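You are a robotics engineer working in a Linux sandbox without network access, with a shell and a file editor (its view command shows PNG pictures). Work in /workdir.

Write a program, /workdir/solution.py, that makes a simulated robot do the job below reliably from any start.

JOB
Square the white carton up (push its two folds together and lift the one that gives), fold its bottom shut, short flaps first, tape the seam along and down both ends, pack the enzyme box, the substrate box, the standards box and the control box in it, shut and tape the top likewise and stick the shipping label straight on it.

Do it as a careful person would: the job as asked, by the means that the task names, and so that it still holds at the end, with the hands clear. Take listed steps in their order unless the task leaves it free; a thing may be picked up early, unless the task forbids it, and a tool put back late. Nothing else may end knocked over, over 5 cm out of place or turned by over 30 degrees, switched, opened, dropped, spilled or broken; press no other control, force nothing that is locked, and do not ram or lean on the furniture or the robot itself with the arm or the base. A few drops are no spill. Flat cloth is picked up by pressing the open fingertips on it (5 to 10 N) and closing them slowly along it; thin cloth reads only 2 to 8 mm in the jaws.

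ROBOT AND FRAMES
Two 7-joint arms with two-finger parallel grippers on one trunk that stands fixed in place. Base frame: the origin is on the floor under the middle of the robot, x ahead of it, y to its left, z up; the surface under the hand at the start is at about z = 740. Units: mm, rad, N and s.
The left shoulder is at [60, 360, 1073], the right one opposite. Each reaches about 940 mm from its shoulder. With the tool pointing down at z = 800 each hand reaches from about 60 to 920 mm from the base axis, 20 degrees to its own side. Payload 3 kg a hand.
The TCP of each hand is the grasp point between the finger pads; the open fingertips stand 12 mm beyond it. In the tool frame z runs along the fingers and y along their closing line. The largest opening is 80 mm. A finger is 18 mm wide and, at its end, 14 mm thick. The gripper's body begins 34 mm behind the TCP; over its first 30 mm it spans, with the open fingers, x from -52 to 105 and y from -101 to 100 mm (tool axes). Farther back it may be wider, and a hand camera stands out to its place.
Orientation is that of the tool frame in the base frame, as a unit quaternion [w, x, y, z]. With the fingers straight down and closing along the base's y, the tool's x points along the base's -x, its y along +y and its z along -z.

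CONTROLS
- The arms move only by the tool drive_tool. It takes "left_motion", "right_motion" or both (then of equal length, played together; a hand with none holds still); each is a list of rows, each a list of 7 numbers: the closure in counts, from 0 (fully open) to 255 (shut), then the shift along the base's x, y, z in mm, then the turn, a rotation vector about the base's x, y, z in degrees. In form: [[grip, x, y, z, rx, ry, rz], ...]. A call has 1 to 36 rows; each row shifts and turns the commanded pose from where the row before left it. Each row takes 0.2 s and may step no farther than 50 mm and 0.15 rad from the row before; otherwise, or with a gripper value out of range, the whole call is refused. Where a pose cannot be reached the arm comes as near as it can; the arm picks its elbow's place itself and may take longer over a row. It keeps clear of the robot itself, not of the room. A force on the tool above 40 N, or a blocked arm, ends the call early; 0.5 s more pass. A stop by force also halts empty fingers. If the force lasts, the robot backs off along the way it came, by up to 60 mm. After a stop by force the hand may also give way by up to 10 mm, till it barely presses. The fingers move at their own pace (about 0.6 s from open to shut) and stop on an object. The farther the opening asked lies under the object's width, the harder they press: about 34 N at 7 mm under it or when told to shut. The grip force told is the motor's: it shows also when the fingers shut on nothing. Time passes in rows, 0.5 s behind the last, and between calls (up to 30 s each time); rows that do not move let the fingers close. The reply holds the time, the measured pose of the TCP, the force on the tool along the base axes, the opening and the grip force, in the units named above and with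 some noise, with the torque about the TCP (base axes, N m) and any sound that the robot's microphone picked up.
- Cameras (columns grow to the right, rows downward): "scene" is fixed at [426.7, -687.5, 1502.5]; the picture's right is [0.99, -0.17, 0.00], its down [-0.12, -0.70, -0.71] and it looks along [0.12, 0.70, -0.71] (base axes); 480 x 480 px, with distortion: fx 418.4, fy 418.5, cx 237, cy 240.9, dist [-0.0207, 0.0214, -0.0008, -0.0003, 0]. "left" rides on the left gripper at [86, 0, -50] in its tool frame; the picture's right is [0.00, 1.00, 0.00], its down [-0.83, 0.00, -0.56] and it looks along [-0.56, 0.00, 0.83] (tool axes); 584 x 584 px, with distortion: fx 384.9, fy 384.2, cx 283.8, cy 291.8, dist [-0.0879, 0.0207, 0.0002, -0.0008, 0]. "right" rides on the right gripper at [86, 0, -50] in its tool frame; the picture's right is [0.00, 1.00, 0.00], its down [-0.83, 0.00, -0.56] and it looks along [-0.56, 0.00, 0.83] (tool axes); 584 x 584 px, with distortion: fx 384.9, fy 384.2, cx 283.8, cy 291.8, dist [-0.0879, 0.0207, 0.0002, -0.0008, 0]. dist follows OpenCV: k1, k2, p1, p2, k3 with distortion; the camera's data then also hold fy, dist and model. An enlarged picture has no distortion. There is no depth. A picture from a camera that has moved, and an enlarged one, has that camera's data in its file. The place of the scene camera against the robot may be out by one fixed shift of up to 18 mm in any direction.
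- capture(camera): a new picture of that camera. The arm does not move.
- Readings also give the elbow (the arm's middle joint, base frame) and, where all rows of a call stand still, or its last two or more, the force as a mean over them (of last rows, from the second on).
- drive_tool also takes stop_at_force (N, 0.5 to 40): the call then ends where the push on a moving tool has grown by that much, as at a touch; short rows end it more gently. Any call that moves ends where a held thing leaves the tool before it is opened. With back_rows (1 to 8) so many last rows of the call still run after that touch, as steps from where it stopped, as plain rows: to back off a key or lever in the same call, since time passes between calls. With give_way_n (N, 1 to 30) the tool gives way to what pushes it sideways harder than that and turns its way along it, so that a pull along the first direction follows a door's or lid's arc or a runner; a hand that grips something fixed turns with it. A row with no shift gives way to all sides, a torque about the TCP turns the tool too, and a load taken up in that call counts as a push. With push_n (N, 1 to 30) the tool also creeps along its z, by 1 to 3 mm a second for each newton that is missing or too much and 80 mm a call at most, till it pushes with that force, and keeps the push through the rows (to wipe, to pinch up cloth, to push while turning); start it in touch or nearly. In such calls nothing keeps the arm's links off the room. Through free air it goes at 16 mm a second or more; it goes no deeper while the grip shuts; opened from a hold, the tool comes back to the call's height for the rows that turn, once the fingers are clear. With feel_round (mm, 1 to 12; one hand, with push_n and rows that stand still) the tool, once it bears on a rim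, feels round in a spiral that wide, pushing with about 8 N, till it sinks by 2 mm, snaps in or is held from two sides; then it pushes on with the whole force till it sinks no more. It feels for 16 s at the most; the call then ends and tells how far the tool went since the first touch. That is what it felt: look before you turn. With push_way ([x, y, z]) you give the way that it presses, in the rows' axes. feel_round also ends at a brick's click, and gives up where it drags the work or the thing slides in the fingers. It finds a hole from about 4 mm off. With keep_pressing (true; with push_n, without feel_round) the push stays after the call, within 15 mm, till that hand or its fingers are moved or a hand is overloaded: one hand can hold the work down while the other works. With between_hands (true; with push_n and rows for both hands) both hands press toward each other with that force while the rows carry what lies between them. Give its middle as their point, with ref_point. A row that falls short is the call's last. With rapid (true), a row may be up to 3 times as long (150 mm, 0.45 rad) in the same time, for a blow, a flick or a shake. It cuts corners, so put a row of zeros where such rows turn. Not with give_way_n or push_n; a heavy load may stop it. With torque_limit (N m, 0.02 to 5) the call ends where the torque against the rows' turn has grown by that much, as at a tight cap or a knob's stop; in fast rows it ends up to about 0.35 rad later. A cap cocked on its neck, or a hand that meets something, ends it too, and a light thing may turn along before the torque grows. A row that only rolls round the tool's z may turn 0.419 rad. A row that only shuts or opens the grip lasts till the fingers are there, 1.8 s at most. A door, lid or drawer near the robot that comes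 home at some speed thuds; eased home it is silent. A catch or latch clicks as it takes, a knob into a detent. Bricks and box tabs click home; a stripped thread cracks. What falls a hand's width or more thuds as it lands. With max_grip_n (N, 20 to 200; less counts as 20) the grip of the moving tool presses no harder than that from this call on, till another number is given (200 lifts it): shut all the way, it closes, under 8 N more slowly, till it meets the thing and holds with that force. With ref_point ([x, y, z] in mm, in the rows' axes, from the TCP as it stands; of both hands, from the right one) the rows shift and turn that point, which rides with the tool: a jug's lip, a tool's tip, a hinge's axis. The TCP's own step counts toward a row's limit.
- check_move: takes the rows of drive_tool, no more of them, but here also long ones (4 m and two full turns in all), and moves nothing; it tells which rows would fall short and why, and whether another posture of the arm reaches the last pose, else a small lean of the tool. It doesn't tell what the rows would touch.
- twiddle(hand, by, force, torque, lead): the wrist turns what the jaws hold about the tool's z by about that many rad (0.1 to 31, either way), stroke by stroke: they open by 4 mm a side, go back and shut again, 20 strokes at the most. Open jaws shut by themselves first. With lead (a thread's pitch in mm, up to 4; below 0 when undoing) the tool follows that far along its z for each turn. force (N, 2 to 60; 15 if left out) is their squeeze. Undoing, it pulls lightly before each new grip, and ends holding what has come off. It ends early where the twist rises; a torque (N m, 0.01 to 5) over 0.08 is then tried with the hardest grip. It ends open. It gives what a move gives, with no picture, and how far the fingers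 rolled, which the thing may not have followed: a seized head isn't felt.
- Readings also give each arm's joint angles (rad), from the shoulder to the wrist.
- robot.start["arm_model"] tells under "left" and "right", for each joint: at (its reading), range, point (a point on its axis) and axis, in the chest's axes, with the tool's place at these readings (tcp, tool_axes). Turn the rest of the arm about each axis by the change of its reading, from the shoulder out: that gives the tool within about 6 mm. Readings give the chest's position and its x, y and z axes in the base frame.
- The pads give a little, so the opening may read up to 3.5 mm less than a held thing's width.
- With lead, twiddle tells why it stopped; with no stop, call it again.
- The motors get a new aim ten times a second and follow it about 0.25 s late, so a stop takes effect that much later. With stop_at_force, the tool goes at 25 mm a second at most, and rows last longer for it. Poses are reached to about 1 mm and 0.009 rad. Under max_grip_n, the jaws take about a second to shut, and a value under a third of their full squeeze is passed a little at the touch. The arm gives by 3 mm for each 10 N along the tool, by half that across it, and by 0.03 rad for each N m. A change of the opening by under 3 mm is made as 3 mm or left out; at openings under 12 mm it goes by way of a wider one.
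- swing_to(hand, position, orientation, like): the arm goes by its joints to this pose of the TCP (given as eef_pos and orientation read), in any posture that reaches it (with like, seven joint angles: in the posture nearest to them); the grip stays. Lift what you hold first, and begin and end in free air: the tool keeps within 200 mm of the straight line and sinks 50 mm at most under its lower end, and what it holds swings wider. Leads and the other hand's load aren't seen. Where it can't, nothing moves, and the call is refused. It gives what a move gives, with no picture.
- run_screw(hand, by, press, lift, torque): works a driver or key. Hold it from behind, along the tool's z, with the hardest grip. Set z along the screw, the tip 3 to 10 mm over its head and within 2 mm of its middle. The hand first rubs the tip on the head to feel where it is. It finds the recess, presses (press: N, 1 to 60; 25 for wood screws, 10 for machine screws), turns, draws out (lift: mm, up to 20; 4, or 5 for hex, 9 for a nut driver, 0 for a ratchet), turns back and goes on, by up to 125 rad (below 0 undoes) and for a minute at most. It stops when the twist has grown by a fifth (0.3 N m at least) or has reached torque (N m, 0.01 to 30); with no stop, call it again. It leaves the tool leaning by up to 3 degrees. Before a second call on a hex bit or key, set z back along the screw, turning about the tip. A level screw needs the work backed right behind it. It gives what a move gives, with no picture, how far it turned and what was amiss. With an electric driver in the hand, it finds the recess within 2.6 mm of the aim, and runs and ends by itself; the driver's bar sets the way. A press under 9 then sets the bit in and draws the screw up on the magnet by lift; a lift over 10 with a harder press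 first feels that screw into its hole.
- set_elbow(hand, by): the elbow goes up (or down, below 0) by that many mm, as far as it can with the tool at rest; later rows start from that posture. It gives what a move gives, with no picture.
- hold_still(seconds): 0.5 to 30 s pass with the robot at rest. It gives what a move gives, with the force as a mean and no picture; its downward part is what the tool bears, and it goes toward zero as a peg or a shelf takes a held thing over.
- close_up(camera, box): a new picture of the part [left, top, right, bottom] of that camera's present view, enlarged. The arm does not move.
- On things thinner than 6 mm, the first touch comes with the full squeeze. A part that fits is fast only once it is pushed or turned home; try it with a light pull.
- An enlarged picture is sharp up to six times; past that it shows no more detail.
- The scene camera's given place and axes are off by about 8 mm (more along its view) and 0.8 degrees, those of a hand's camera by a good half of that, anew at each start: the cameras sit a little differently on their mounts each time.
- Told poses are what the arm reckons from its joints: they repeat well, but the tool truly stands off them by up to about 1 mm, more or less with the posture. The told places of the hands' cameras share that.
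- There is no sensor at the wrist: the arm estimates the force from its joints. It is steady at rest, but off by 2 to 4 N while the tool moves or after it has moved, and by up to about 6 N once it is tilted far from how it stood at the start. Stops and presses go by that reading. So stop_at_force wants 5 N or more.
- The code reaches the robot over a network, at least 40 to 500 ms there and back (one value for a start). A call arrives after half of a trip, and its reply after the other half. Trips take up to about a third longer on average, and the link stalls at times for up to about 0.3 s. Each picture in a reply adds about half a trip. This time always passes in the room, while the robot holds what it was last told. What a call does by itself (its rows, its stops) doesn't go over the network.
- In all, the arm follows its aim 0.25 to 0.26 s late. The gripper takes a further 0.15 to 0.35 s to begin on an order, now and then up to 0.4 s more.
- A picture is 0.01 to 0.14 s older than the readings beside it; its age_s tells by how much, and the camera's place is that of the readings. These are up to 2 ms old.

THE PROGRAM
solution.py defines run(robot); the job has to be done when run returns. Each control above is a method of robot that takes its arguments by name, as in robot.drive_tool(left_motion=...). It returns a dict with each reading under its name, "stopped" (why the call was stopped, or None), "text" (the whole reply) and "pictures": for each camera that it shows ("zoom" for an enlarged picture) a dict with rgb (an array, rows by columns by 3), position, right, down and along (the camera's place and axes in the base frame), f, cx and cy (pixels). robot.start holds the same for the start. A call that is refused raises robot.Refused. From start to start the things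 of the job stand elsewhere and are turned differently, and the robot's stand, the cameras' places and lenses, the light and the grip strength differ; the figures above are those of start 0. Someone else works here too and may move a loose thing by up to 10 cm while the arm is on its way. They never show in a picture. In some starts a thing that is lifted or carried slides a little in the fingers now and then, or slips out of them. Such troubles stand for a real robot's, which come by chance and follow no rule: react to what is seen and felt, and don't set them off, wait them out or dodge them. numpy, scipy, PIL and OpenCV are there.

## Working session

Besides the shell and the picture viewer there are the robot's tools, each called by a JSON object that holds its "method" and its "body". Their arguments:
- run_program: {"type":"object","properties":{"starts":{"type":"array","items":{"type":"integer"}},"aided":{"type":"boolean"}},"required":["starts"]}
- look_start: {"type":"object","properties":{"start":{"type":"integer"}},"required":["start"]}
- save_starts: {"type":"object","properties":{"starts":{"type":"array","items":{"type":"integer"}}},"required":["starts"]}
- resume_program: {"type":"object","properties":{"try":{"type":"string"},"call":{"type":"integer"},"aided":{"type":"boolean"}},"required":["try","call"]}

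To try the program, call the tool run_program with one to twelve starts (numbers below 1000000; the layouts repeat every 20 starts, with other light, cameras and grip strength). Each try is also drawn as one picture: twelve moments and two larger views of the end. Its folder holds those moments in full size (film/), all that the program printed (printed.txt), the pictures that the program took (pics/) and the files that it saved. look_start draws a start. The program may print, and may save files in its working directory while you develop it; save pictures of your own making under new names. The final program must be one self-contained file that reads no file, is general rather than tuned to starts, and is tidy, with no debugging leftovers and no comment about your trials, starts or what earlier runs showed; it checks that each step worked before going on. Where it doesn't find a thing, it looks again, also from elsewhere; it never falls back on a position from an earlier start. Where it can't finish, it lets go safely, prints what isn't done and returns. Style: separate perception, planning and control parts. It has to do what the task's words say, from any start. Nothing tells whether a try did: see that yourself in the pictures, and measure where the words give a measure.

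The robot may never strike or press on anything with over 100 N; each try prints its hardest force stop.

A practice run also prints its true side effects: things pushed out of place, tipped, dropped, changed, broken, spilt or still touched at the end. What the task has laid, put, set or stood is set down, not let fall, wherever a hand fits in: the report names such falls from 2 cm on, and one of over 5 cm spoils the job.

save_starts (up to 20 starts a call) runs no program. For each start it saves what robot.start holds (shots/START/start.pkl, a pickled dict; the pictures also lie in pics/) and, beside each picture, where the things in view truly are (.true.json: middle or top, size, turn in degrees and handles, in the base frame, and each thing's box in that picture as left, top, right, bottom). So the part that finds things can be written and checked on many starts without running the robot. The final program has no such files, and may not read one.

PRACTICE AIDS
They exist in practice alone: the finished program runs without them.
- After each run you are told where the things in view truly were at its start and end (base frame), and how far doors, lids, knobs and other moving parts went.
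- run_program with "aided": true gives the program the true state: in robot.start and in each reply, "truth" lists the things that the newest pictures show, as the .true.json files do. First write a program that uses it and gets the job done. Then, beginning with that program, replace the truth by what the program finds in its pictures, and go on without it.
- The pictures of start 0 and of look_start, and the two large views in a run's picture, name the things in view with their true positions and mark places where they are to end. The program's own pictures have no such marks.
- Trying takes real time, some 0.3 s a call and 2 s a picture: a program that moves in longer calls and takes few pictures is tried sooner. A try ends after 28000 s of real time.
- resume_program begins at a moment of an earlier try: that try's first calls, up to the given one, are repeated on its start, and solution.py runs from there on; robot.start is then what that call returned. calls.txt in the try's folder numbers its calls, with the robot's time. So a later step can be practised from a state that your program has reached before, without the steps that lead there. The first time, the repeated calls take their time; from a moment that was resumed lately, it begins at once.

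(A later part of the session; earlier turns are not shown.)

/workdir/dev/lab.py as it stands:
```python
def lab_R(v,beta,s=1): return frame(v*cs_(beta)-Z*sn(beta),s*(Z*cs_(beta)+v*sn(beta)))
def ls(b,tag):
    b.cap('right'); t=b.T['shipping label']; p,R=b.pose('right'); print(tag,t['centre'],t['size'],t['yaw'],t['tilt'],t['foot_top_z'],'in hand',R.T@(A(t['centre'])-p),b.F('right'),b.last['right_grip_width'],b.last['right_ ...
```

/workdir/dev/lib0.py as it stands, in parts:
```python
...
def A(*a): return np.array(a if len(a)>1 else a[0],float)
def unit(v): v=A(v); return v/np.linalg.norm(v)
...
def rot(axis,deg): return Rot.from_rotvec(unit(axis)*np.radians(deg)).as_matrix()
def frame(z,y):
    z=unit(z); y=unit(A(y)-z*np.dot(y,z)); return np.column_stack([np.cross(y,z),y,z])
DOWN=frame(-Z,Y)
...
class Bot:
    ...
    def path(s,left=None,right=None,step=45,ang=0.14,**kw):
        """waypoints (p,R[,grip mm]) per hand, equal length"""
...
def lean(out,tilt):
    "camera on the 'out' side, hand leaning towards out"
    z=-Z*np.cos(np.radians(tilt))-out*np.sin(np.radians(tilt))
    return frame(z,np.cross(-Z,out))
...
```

```bash
cd /workdir && cat > tmp/kin.py <<'EOF'
import sys,pickle; sys.path.insert(0,'/workdir/dev')
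from lib0 import *
M=pickle.load(open('/workdir/shots/0/start.pkl','rb'))['arm_model']
LIM=np.array(M['left']['range'])
def rv(a,t):
    K=np.array([[0,-a[2],a[1]],[a[2],0,-a[0]],[-a[1],a[0],0]]); return np.eye(3)+np.sin(t)*K+(1-np.cos(t))*K@K
def fk(h,q):
    m=M[h]; R=np.eye(3); t=A(0,0,1073); P=[];Ax=[]
    for i in range(7):
        a=unit(m['axis'][i]); p=A(m['point'][i]); P.append(R@p+t); Ax.append(R@a); Q=rv(a,q[i]-m['at'][i]); t=t+R@(p-Q@p); R=R@Q
    return R@A(m['tcp'])+t,R@np.array(m['tool_axes']).T,np.array(P),np.array(Ax)
def margin(q): return np.minimum(q-LIM[:,0],LIM[:,1]-q)
def ik(h,p,R,q,it=30,ns=.02):
    q=np.array(q,float)
    for k in range(it):
        t,Q,P,Ax=fk(h,q); e=np.r_[(p-t)/300,Rot.from_matrix(R@Q.T).as_rotvec()]; J=np.vstack([np.cross(Ax,t-P).T/300,Ax.T])
        Ji=J.T@np.linalg.inv(J@J.T+1e-3*np.eye(6)); g=np.exp(-(q-LIM[:,0])/.25)-np.exp(-(LIM[:,1]-q)/.25)-.03*q*A(0,0,1,0,0,0,0)
        d=Ji@e+(np.eye(7)-Ji@J)@g*ns*10*(k<it-3); d*=min(1,.3/max(abs(d).max(),1e-9)); q=np.clip(q+d,*LIM.T)
    t,Q,P,Ax=fk(h,q); return q,np.linalg.norm(p-t)+100*np.linalg.norm(Rot.from_matrix(R@Q.T).as_rotvec())
HOME={'left':A(0,-.2,0,2.4,0,.9,0),'right':A(0,-.2,0,2.4,0,.9,0)}
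def track(h,W,q=None,show=True):
    q=HOME[h] if q is None else q; p0,R0,_,_=fk(h,q); worst=(9,0); emax=0
    for w in W:
        p,R=w[:2]; v=Rot.from_matrix(R@R0.T).as_rotvec(); n=int(max(np.linalg.norm(p-p0)/30,np.linalg.norm(v)/.1))+1
        for k in range(1,n+1):
            q,e=ik(h,p0+(p-p0)*k/n,Rot.from_rotvec(v*k/n).as_matrix()@R0,q,7); emax=max(emax,e); worst=min(worst,(margin(q).min(),margin(q).argmin()+1))
        p0,R0=p,R
        if show: print('  ',p,np.round(q,2).tolist(),round(e,1),'elbow',fk(h,q)[2][3])
    print(h,'worst margin %.2f j%d'%worst,'err %.1f'%emax); return q
EOF
cat > tmp/k1.py <<'EOF'
from kin import *
exec(open('/workdir/dev/lab.py').read().split('\n')[0]); sn=lambda a:np.sin(np.radians(a)); cs_=lambda a:np.cos(np.radians(a))
import json,glob
print('stand')
for mx,my in((520,0),(520,130),(590,130)):
  for yaw,s in((0,-1),(12,-1),(12,1),(25,1)):
    R0=rot(Z,yaw)@frame(X,s*Z); E=A(mx+135,my,740); rel=A(-255,0,175)
    print(mx,my,yaw,s,end=' '); q=track('right',[(E+rel+A(0,0,100),DOWN),(E+rel+A(-50,0,70),R0),(E+rel-X*40,R0)],show=False); print('     ',np.round(q,2).tolist(),fk('right',q)[2][3])
print('label pick')
for i in range(20):
    T=json.load(open(glob.glob(f'/workdir/runs/03[012]_start{i}/truth.json')[0])); t=T['shipping label']; c=A(t['centre']); v=rot(Z,t['yaw'])@Y
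    for s in(1,-1):
        R=lab_R(v,42,s); p=c-v*33-R@A(0,0,22)
        print(i,c[:2],t['yaw'],s,end=' '); q=track('right',[(p+Z*150,lab_R(v,90,s)),(p-v*30+Z*20,R),(p,R),(p+Z*150,R),(A(500,100,950),lab_R(X,40,s)),(A(495,100,915),lab_R(X,34,s))],show=False)
EOF
cd tmp; python3 k1.py
```

```text
stand
520 0 0 -1 right worst margin 0.38 j4 err 0.0
      [0.71, 0.36, 0.58, 2.59, -1.92, 1.67, 1.28] [ 163.6 -211.7 1344.9]
520 0 12 -1 right worst margin 0.28 j4 err 0.0
      [0.6, 0.3, 0.61, 2.7, -2.17, 1.6, 1.31] [ 161.9 -231.9 1355.6]
520 0 12 1 right worst margin 0.00 j6 err 61.5
      [-0.6, -1.5, 2.26, 2.54, 1.49, -0.52, 2.08] [-168.  -128.3 1041.6]
520 0 25 1 right worst margin 0.00 j6 err 251.5
      [2.15, 1.04, -0.68, 2.8, 0.92, -0.58, 2.08] [ -64.4  -76.6 1177.2]
520 130 0 -1 right worst margin 0.59 j4 err 0.0
      [1.13, 0.52, 0.25, 2.2, -1.83, 1.59, 1.12] [ 138.4 -145.7 1306.7]
520 130 12 -1 right worst margin 0.59 j4 err 0.0
      [1.08, 0.45, 0.25, 2.32, -2.05, 1.49, 1.19] [ 141.  -164.4 1321.7]
520 130 12 1 right worst margin 0.00 j2 err 289.5
      [-0.38, 1.73, 1.2, 2.61, -2.86, 1.85, 2.08] [ 373.8 -404.1  993.8]
520 130 25 1 right worst margin 0.00 j2 err 327.9
      [-0.91, 1.73, 1.01, 2.68, -2.86, 1.21, 2.08] [ 302.2 -558.6  980.5]
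590 130 0 -1 right worst margin 0.63 j4 err 0.0
      [1.11, 0.55, 0.12, 2.13, -1.92, 1.47, 1.11] [ 154.8 -145.3 1300.1]
590 130 12 -1 right worst margin 0.63 j4 err 0.0
      [1.07, 0.48, 0.11, 2.24, -2.16, 1.37, 1.2] [ 157.7 -162.8 1314.3]
590 130 12 1 right worst margin 0.00 j6 err 92.1
      [2.23, 1.6, -1.05, 1.91, 1.89, -0.48, 1.48] [ -74.9  -67.1 1021.1]
590 130 25 1 right worst margin 0.00 j6 err 90.1
      [2.09, 1.34, -0.91, 2.22, 0.97, -0.58, 2.08] [ -41.7  -50.4 1094.4]
label pick
0 [ 565. -403.] -67.0 1 right worst margin 0.00 j5 err 26.8
0 [ 565. -403.] -67.0 -1 right worst margin 0.00 j7 err 58.5
1 [ 565. -347.] -78.0 1 right worst margin 0.00 j5 err 24.7
1 [ 565. -347.] -78.0 -1 right worst margin 0.00 j6 err 37.0
2 [ 662. -315.] -112.0 1 right worst margin 0.00 j6 err 19.5
2 [ 662. -315.] -112.0 -1 right worst margin 0.62 j4 err 0.0
3 [ 405. -495.] -89.0 1 right worst margin 0.00 j4 err 215.5
3 [ 405. -495.] -89.0 -1 right worst margin 0.00 j4 err 183.3
4 [ 687. -484.] -112.0 1 right worst margin 0.00 j6 err 45.0
4 [ 687. -484.] -112.0 -1 right worst margin 0.00 j6 err 40.0
5 [ 451. -493.] -65.0 1 right worst margin 0.00 j6 err 3.3
5 [ 451. -493.] -65.0 -1 right worst margin 0.00 j4 err 121.5
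6 [ 635. -341.] -66.0 1 right worst margin 0.00 j5 err 219.6
6 [ 635. -341.] -66.0 -1 right worst margin 0.00 j7 err 50.7
7 [ 435. -408.] -112.0 1 right worst margin 0.00 j4 err 159.7
7 [ 435. -408.] -112.0 -1 right worst margin 0.00 j4 err 254.3
8 [ 670. -355.] -88.0 1 right worst margin 0.00 j6 err 81.8
8 [ 670. -355.] -88.0 -1 right worst margin 0.00 j6 err 81.1
9 [ 749. -435.] -99.0 1 right worst margin 0.00 j6 err 26.5
9 [ 749. -435.] -99.0 -1 right worst margin 0.00 j6 err 23.0
10 [ 659. -445.] -92.0 1 right worst margin 0.00 j6 err 81.7
10 [ 659. -445.] -92.0 -1 right worst margin 0.00 j6 err 81.9
11 [ 518. -415.] -84.0 1 right worst margin 0.00 j4 err 139.3
11 [ 518. -415.] -84.0 -1 right worst margin 0.00 j4 err 138.3
12 [ 581. -517.] -72.0 1 right worst margin 0.00 j5 err 10.1
12 [ 581. -517.] -72.0 -1 right worst margin 0.00 j6 err 50.4
13 [ 523. -329.] -88.0 1 right worst margin 0.00 j4 err 186.8
13 [ 523. -329.] -88.0 -1 right worst margin 0.00 j4 err 191.5
14 [ 575. -370.] -90.0 1 right worst margin 0.00 j6 err 151.4
14 [ 575. -370.] -90.0 -1 right worst margin 0.00 j6 err 152.3
15 [ 525. -470.] -90.0 1 right worst margin 0.00 j5 err 2.9
15 [ 525. -470.] -90.0 -1 right worst margin 0.00 j4 err 125.0
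16 [ 415. -490.] -124.0 1 right worst margin 0.00 j4 err 160.4
16 [ 415. -490.] -124.0 -1 right worst margin 0.00 j4 err 255.9
17 [ 527. -496.] -91.0 1 right worst margin 0.00 j5 err 3.0
17 [ 527. -496.] -91.0 -1 right worst margin 0.00 j6 err 107.1
18 [ 517. -406.] -64.0 1 right worst margin 0.00 j5 err 11.0
18 [ 517. -406.] -64.0 -1 right worst margin 0.00 j6 err 27.0
19 [ 519. -377.] -129.0 1 right worst margin 0.00 j6 err 1.4
19 [ 519. -377.] -129.0 -1 right worst margin 0.23 j4 err 0.0
```

```bash
cd /workdir && cat > tmp/k2.py <<'EOF'
from kin import *
exec(open('/workdir/dev/lab.py').read().split('\n')[0]); sn=lambda a:np.sin(np.radians(a)); cs_=lambda a:np.cos(np.radians(a))
import json,glob,io,contextlib
def tr(W,q=None):
    f=io.StringIO()
    with contextlib.redirect_stdout(f): q=track('right',W,q,False)
    w=f.getvalue().split(); return q,f'{w[3]}{w[4]}' if float(w[6])<1 else '  --  '
opts=[(45,-40,1),(45,0,1),(45,30,1),(45,55,1),(45,-55,-1),(45,-30,-1),(45,0,-1),(45,30,-1),(45,55,-1)]
print(opts)
for i in (0,2,3,4,5,7,9,11,13,16,19):
    T=json.load(open(glob.glob(f'/workdir/runs/03[012]_start{i}/truth.json')[0])); t=T['shipping label']; c=A(t['centre']); v=rot(Z,t['yaw'])@Y
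    o=[]
    for be,ps,s in opts:
        R=lab_R(v,be,s)@rot(Y,ps*s); p=c-v*33-lab_R(v,be,s)@A(0,0,22)
        R0=frame(-Z,R[:,1])
        o.append(tr([(A(520,-420,1000),R0),(p+Z*100,R),(p-v*20+Z*10,R),(p,R)])[1])
    print('%2d'%i,c[:2],t['yaw'],*o)
for c in(A(480,100,900),A(480,250,900),A(550,230,900),A(480,20,900)):
    print(c,*[tr([(c+Z*100,frame(-Z,X*s))]+[(c,lab_R(X,b_,s)@rot(Y,ps*s)) for b_ in(30,50)])[1] for be,ps,s in opts])
EOF
cd tmp; time python3 k2.py
```

```text
[(45, -40, 1), (45, 0, 1), (45, 30, 1), (45, 55, 1), (45, -55, -1), (45, -30, -1), (45, 0, -1), (45, 30, -1), (45, 55, -1)]
 0 [ 565. -403.] -67.0   --   0.35j4 0.49j4 0.57j4 0.32j4   --     --     --   0.00j7
 2 [ 662. -315.] -112.0   --     --   0.07j5 0.27j7 0.58j4 0.55j4 0.48j4   --   0.03j7
 3 [ 405. -495.] -89.0   --     --   0.07j4 0.27j4   --     --     --   0.02j4   --  
 4 [ 687. -484.] -112.0   --     --   0.27j7 0.27j7 0.59j4 0.57j4 0.29j5 0.03j7 0.11j7
 5 [ 451. -493.] -65.0   --   0.15j4 0.37j4 0.51j4 0.04j4   --   0.05j4   --     --  
 7 [ 435. -408.] -112.0   --     --     --   0.01j4 0.27j4 0.04j4   --     --     --  
 9 [ 749. -435.] -99.0   --   0.01j6 0.49j7 0.49j7 0.59j4 0.59j4 0.01j6 0.09j7 0.21j7
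11 [ 518. -415.] -84.0   --     --   0.28j4 0.43j4 0.26j4 0.23j4   --     --     --  
13 [ 523. -329.] -88.0 0.02j7   --   0.24j4 0.35j4 0.34j4 0.25j4   --     --     --  
16 [ 415. -490.] -124.0   --     --     --   0.01j4 0.28j4 0.04j4   --     --     --  
19 [ 519. -377.] -129.0   --     --     --   0.00j7 0.55j4 0.44j4 0.28j4   --     --  
[480. 100. 900.]   --     --     --     --   0.62j4 0.62j4 0.62j4 0.19j5   --  
[480. 250. 900.]   --     --     --     --     --   0.63j4 0.63j4 0.57j6   --  
[550. 230. 900.]   --     --     --     --     --   0.62j2 0.64j4 0.36j6   --  
[480.  20. 900.]   --     --     --     --   0.62j4 0.62j4 0.62j4 0.00j5   --  
real	0m8.857s
user	0m9.008s
sys	0m0.028s
```

```bash
cd /workdir && cat > tmp/k3.py <<'EOF'
exec(open('/workdir/tmp/k2.py').read().split('opts=')[0])
for i in range(20):
    T=json.load(open(glob.glob(f'/workdir/runs/03[012]_start{i}/truth.json')[0])); t=T['shipping label']; c=A(t['centre']); v=rot(Z,t['yaw'])@Y
    g=T['blue tape gun']; yG=(A(g['centre'])+rot(Z,g['yaw'])@A(41,8.5,0))[1]+54; my=max(yG+250,60); mx=590 if i==2 else 530
    o=[]
    for be,ps,s in ((42,45,1),(42,-45,-1)):
        L=lambda v,be:lab_R(v,be,s)@rot(Y,ps*s)
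        R=L(v,be); p=c-v*33-lab_R(v,be,s)@A(0,0,22)
        q,r=tr([(A(520,-420,1000),DOWN),(p+Z*100,R),(p-v*20+Z*10,R),(p,R)]); o.append(r)
        for dy in(43,-43):
            o.append(tr([(p+Z*120,R),(A(mx-20,my+dy,970),L(X,30)),(A(mx-30,my+dy,915),L(X,34)),(A(mx-43,my+dy,892),L(X,50))],q)[1])
        o.append('|')
    print('%2d'%i,c[:2],t['yaw'],round(my),*o)
EOF
cd tmp; time python3 k3.py
```

```text
 0 [ 565. -403.] -67.0 119 0.59j4   --     --   | 0.30j5 0.32j4 0.32j4 |
 1 [ 565. -347.] -78.0 152 0.49j4   --     --   | 0.35j4 0.34j4 0.34j4 |
 2 [ 662. -315.] -112.0 179 0.39j5   --     --   | 0.59j4   --   0.72j2 |
 3 [ 405. -495.] -89.0 60 0.24j4   --   0.02j5 |   --     --     --   |
 4 [ 687. -484.] -112.0 60 0.59j4   --   0.02j5 | 0.59j4 0.83j4 0.80j4 |
 5 [ 451. -493.] -65.0 60 0.56j4   --   0.01j5 |   --     --     --   |
 6 [ 635. -341.] -66.0 166 0.59j4   --     --   | 0.49j5 0.47j2 0.52j4 |
 7 [ 435. -408.] -112.0 112   --     --     --   | 0.18j4 0.17j4 0.17j4 |
 8 [ 670. -355.] -88.0 124 0.59j4   --     --   | 0.59j4 0.70j4 0.70j4 |
 9 [ 749. -435.] -99.0 74 0.59j4   --     --   | 0.59j4 0.89j2 0.88j4 |
10 [ 659. -445.] -92.0 60 0.59j4   --   0.02j5 | 0.59j4 0.63j4 0.62j4 |
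11 [ 518. -415.] -84.0 60 0.39j4   --   0.02j5 | 0.21j4 0.20j4 0.20j4 |
12 [ 581. -517.] -72.0 60 0.59j4   --   0.01j5 | 0.11j5 0.16j5 0.16j5 |
13 [ 523. -329.] -88.0 145 0.27j4   --     --   | 0.30j4 0.29j4 0.29j4 |
14 [ 575. -370.] -90.0 98 0.44j4   --     --   | 0.42j4 0.41j4 0.41j4 |
15 [ 525. -470.] -90.0 60 0.44j4   --   0.02j5 | 0.26j4 0.24j4 0.25j4 |
16 [ 415. -490.] -124.0 60   --     --     --   | 0.17j4 0.16j4 0.16j4 |
17 [ 527. -496.] -91.0 60 0.48j4   --   0.02j5 | 0.28j4 0.26j4 0.26j4 |
18 [ 517. -406.] -64.0 114 0.59j4   --     --   | 0.18j5 0.19j4 0.19j4 |
19 [ 519. -377.] -129.0 114 0.02j5   --     --   | 0.58j4 0.65j4 0.65j4 |
real	0m6.608s
user	0m6.748s
sys	0m0.044s
```

```bash
cd /workdir && cat > tmp/k4.py <<'EOF'
exec(open('/workdir/tmp/k2.py').read().split('opts=')[0])
rng=np.random.default_rng(0)
def sols(p,R,h='right',n=14):
    S={}
    for k in range(n):
        q0=rng.uniform(*LIM.T); q0[0]*=.5; q0[2]*=.5; q0[3]=2.2; q,e=ik(h,p,R,q0,70)
        if e<1: S[tuple(np.round(q/.5))]=(round(margin(q).min(),2),np.round(q,2).tolist(),fk(h,q)[2][3])
    for s in sorted(S.values(),key=lambda s:-s[0])[:2]: print('     ',*s)
L=lambda v,be,ps,s:lab_R(v,be,s)@rot(Y,ps*s)
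if __name__=='__main__':
  for ps in(45,25,0):
    print('lay',ps); sols(A(495,105,905),L(X,40,ps,1))
  for c,yaw in((A(405,-495,815),-89),(A(451,-493,815),-65)):
    v=rot(Z,yaw)@Y
    for be,ps in((42,-70),(42,-45),(55,-45),(55,0),(42,45),(42,70)):
        print(c,be,ps); sols(c-v*33-lab_R(v,be,1)@A(0,0,22),L(v,be,ps,-1))
EOF
cd tmp; time python3 k4.py
```

```text
lay 45
      0.07 [-0.53, 1.25, 1.27, 2.15, -2.79, 0.57, -2.56] [ 365.4 -446.7 1149.6]
      0.07 [-0.53, 1.24, 1.27, 2.15, -2.79, 0.57, -2.55] [ 365.2 -445.9 1151.3]
lay 25
      0.51 [-0.04, 0.57, 0.88, 2.14, -2.35, 0.58, -2.19] [ 278.6 -306.  1309.6]
      0.49 [-0.28, 0.8, 1.14, 2.18, -2.37, 0.75, -2.39] [ 321.3 -357.3 1268.8]
lay 0
      0.96 [0.29, 0.51, 0.68, 2.08, -1.71, 0.89, -2.52] [ 245.6 -250.6 1318.5]
      0.96 [1.14, 0.42, -0.26, 2.08, -1.46, 0.56, -2.51] [ 162.8 -185.5 1329.2]
[ 405. -495.  815.] 42 -70
      0.19 [0.71, 0.36, -0.51, 2.85, -1.63, 1.17, 0.9] [ 222.  -272.9 1342.9]
      0.19 [1.34, 0.66, -1.02, 2.85, -1.46, 0.78, 0.9] [ 181.6 -153.6 1295. ]
[ 405. -495.  815.] 42 -45
      0.17 [-1.19, -1.55, 2.44, 2.81, 2.64, 0.23, -2.38] [  -7.8  -45.8 1015.4]
      0.15 [1.98, 1.57, -0.67, 2.82, 2.59, 0.25, -2.3] [ -18.2  -49.7 1007.7]
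[ 405. -495.  815.] 55 -45
      0.24 [-1.38, -1.36, 2.28, 2.8, 2.46, 0.2, -2.65] [  59.4  -33.7 1087.3]
      0.23 [1.77, 1.36, -0.85, 2.8, 2.44, 0.21, -2.63] [  56.5  -33.6 1084.6]
[ 405. -495.  815.] 55 0
      0.17 [0.72, -0.95, -1.97, 2.86, -2.39, 0.36, -0.66] [ -95.9 -599.9 1230.6]
      0.13 [-0.62, -0.03, 0.22, 2.86, 2.39, 0.35, 1.94] [ 129.2 -387.3 1391. ]
[ 405. -495.  815.] 42 45
      0.22 [-2.36, 0.89, 1.18, 2.81, 0.21, 0.54, -3.25] [ -75.2 -601.2 1246.8]
[ 405. -495.  815.] 42 70
      0.53 [0.89, -1.17, -2.08, 2.51, -0.1, 1.07, -3.02] [ -76.8 -644.  1158.4]
      0.53 [-2.21, 1.11, 1.05, 2.51, -0.02, 1.07, -3.08] [ -63.4 -644.4 1175.8]
[ 451. -493.  815.] 42 -70
      0.21 [1.17, 0.67, -0.98, 2.83, -2.17, 0.91, 1.26] [ 214.7 -172.4 1291. ]
      0.2 [1.12, 0.63, -0.95, 2.84, -2.17, 0.95, 1.23] [ 218.7 -187.7 1300.6]
[ 451. -493.  815.] 42 -45
[ 451. -493.  815.] 55 -45
      0.05 [-1.66, 0.21, 1.21, 2.88, -2.81, 0.82, 0.48] [ 128.7 -459.2 1376.5]
      0.05 [1.26, -0.4, -1.81, 2.9, -2.81, 0.88, 0.27] [  92.9 -519.1 1356.3]
[ 451. -493.  815.] 55 0
      0.42 [-1.83, 0.65, 0.86, 2.56, -2.16, -0.16, -0.92] [  61.1 -602.4 1291.9]
      0.31 [0.89, -1.04, -2.03, 2.73, -1.72, 0.3, -1.62] [ -65.7 -632.9 1201.1]
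[ 451. -493.  815.] 42 45
      0.58 [1.03, -1.11, -2.0, 2.45, -0.22, 0.95, -3.01] [ -29.4 -654.7 1181.7]
      0.52 [0.99, -1.2, -1.98, 2.45, -0.33, 0.97, -2.92] [ -45.6 -657.8 1155.7]
[ 451. -493.  815.] 42 70
      0.53 [-1.8, 1.13, 1.0, 2.12, -0.06, 1.45, -3.12] [  59.5 -672.9 1166.7]
      0.51 [1.29, -1.21, -2.09, 2.11, -0.13, 1.46, -3.05] [  43.4 -678.2 1144.7]
real	0m3.699s
user	0m3.873s
sys	0m0.028s
```

```bash
cd /workdir && cat >> tmp/kin.py <<'EOF'
import itertools,io,contextlib
sn=lambda a:np.sin(np.radians(a)); cs_=lambda a:np.cos(np.radians(a))
def parts(w): return [((-18,-101,-100),(18,101,-34)),((-52,-16,-80),(-28,16,-44)),((18,-13,-82),(111,13,-48)),((-42,-42,-250),(42,42,-107)),((-9,w/2,-34),(9,w/2+18,12)),((-9,-w/2-18,-34),(9,-w/2,12))]
def boxpts(lo,hi,n=8):
    P=np.array(list(itertools.product(*[np.linspace(a,b,n) for a,b in zip(lo,hi)]))); return P[((P==lo)|(P==hi)).sum(1)>=1]
def hpts(p,R,w=0,k=6): return p+np.vstack([boxpts(*b) for b in parts(w)[:k]])@R.T
def dbox(P,lo,hi):
    d=np.maximum(A(lo)-P,P-A(hi)); return (np.linalg.norm(np.maximum(d,0),axis=1)+np.minimum(d.max(1),0)).min()
def hh(a,b):
    P=(hpts(*a)-b[0])@b[1]; return min(dbox(P,*x) for x in parts(b[2] if len(b)>2 else 0))
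def trk(h,W,q=None):
    f=io.StringIO()
    with contextlib.redirect_stdout(f): q=track(h,W,q,False)
    w=f.getvalue().split(); return q,f'{w[3]}{w[4]}' if float(w[6])<1 else '  --  '
EOF
cat > tmp/k5.py <<'EOF'
exec(open('/workdir/tmp/k2.py').read().split('opts=')[0])
L=lambda v,be,ps,s:lab_R(v,be,s)@rot(Y,ps*s)
for az,t in((90,30),(90,45),(65,30),(65,45),(50,30),(50,45)):
    R=lean(rot(Z,az)@X,t); p=A(44,0,5)-R@A(4,0,7)
    print(az,t,'low',hpts(p,R,0,4)[:,2].min().round(),[round(hh((p,R,10),(A(x,0,z),L(X,be,ps,s),16))) for x,z,be in((-38,60,42),) for ps,s in((0,1),(30,1),(0,-1),(-20,-1),(-35,-1),(-50,-1))],[trk('left',[(p+A(mx,my,944),R),(p+A(mx,my,844),R)])[1] for mx,my in((520,103),(520,210),(590,222))])
print([hpts(A(-38,0,60),L(X,42,ps,s),16)[:,2].min().round() for ps,s in((0,1),(30,1),(45,1),(-35,-1))])
opts=[(be,ps*s,s) for s in (1,-1) for be in(45,55) for ps in(15,25,35)]; print(opts)
for i in range(20):
    T=json.load(open(glob.glob(f'/workdir/runs/03[012]_start{i}/truth.json')[0])); t=T['shipping label']; c=A(t['centre']); v=rot(Z,t['yaw'])@Y
    o=[]; d=c-v*50-A(60,-360,0)
    for be,ps,s in opts:
        R=L(v,be,ps,s); p=c-v*33-lab_R(v,be,s)@A(0,0,22)
        o.append(tr([(A(520,-420,1000),DOWN),(p+Z*100,R),(p-v*15+Z*10,R),(p,R)])[1])
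    print('%2d'%i,c[:2],'%4d'%(t['yaw']+90-np.degrees(np.arctan2(d[1],d[0]))),*o)
EOF
cd tmp; time python3 k5.py
```

```text
90 30 low -1.0 [-7, -4, -7, -7, -17, -18] ['0.58j4', '0.57j4', '0.63j4']
90 45 low -32.0 [4, 6, 4, -6, -10, -11] ['0.54j4', '0.54j4', '0.61j4']
65 30 low -1.0 [24, 22, 24, 7, 0, -8] ['0.61j4', '0.61j4', '0.64j4']
65 45 low -32.0 [36, 34, 36, 22, 6, -8] ['0.59j4', '0.59j4', '0.63j4']
50 30 low -1.0 [29, 28, 29, 28, 11, -2] ['0.62j4', '0.62j4', '0.64j4']
50 45 low -32.0 [42, 42, 42, 41, 24, 9] ['0.61j4', '0.61j4', '0.63j4']
[np.float64(8.0), np.float64(-1.0), np.float64(-7.0), np.float64(-3.0)]
[(45, 15, 1), (45, 25, 1), (45, 35, 1), (55, 15, 1), (55, 25, 1), (55, 35, 1), (45, -15, -1), (45, -25, -1), (45, -35, -1), (55, -15, -1), (55, -25, -1), (55, -35, -1)]
 0 [ 565. -403.]   30 0.43j4 0.49j4 0.58j4 0.45j4 0.52j4 0.59j4   --     --   0.09j5   --   0.03j5 0.31j5
 1 [ 565. -347.]   11 0.38j4 0.38j4 0.43j4 0.39j4 0.41j4 0.47j4 0.01j5 0.35j5 0.36j4 0.27j5 0.37j4 0.39j4
 2 [ 662. -315.]  -28 0.09j5 0.02j5 0.21j5 0.39j5 0.31j5 0.48j5 0.58j4 0.59j4 0.59j4 0.59j4 0.59j4 0.59j4
 3 [ 405. -495.]   25   --   0.04j4 0.13j4   --   0.07j4 0.16j4   --     --     --   0.02j4 0.04j4   --  
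 4 [ 687. -484.]  -11 0.23j5 0.48j5 0.59j4 0.59j4 0.59j4 0.59j4 0.59j4 0.59j4 0.59j4 0.59j4 0.59j4 0.59j4
 5 [ 451. -493.]   49 0.26j4 0.37j4 0.48j4 0.27j4 0.38j4 0.49j4   --   0.03j5   --     --   0.11j5   --  
 6 [ 635. -341.]   24 0.58j4 0.59j4 0.59j4 0.59j4 0.59j4 0.59j4   --   0.06j5 0.32j5 0.28j5 0.36j5 0.52j4
 7 [ 435. -408.]  -16   --   0.02j4   --     --   0.05j4 0.00j4   --   0.02j4 0.09j4 0.00j4 0.05j4 0.12j4
 8 [ 670. -355.]    1 0.52j5 0.59j4 0.59j4 0.59j4 0.59j4 0.59j4 0.43j5 0.56j4 0.59j4 0.56j4 0.59j4 0.59j4
 9 [ 749. -435.]   -3 0.55j5 0.59j4 0.59j4 0.59j4 0.59j4 0.59j4 0.59j4 0.59j4 0.59j4 0.59j4 0.59j4 0.59j4
10 [ 659. -445.]    6 0.56j4 0.59j4 0.59j4 0.59j4 0.59j4 0.59j4 0.27j5 0.55j4 0.59j4 0.55j4 0.59j4 0.59j4
11 [ 518. -415.]   14 0.26j4 0.26j4 0.31j4 0.26j4 0.29j4 0.35j4   --   0.25j5 0.23j4 0.08j5 0.27j4 0.26j4
12 [ 581. -517.]   38 0.56j4 0.59j4 0.59j4 0.58j4 0.59j4 0.59j4 0.06j5   --     --     --     --   0.12j5
13 [ 523. -329.]   -2 0.26j5 0.25j4 0.25j4 0.26j4 0.27j4 0.28j4 0.27j4 0.25j4 0.26j4 0.26j4 0.27j4 0.29j4
14 [ 575. -370.]    1 0.38j4 0.40j4 0.41j4 0.39j4 0.42j4 0.44j4 0.33j5 0.40j4 0.40j4 0.38j4 0.42j4 0.43j4
15 [ 525. -470.]   14 0.30j4 0.31j4 0.37j4 0.31j4 0.34j4 0.40j4   --   0.24j5 0.28j4 0.08j5 0.31j4 0.31j4
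16 [ 415. -490.]  -15   --   0.02j4   --   0.00j5 0.05j4 0.00j4   --   0.01j4 0.08j4 0.00j4 0.05j4 0.12j4
17 [ 527. -496.]   16 0.33j4 0.35j4 0.41j4 0.34j4 0.38j4 0.44j4   --   0.18j5 0.30j4 0.03j5 0.33j4 0.33j4
18 [ 517. -406.]   35 0.31j4 0.38j4 0.48j4 0.33j4 0.41j4 0.51j4 0.04j5   --     --   0.21j4   --   0.14j5
19 [ 519. -377.]  -40 0.04j5   --     --     --     --     --   0.35j4 0.43j4 0.54j4 0.36j4 0.45j4 0.56j4
real	0m11.541s
user	0m11.686s
sys	0m0.036s
```

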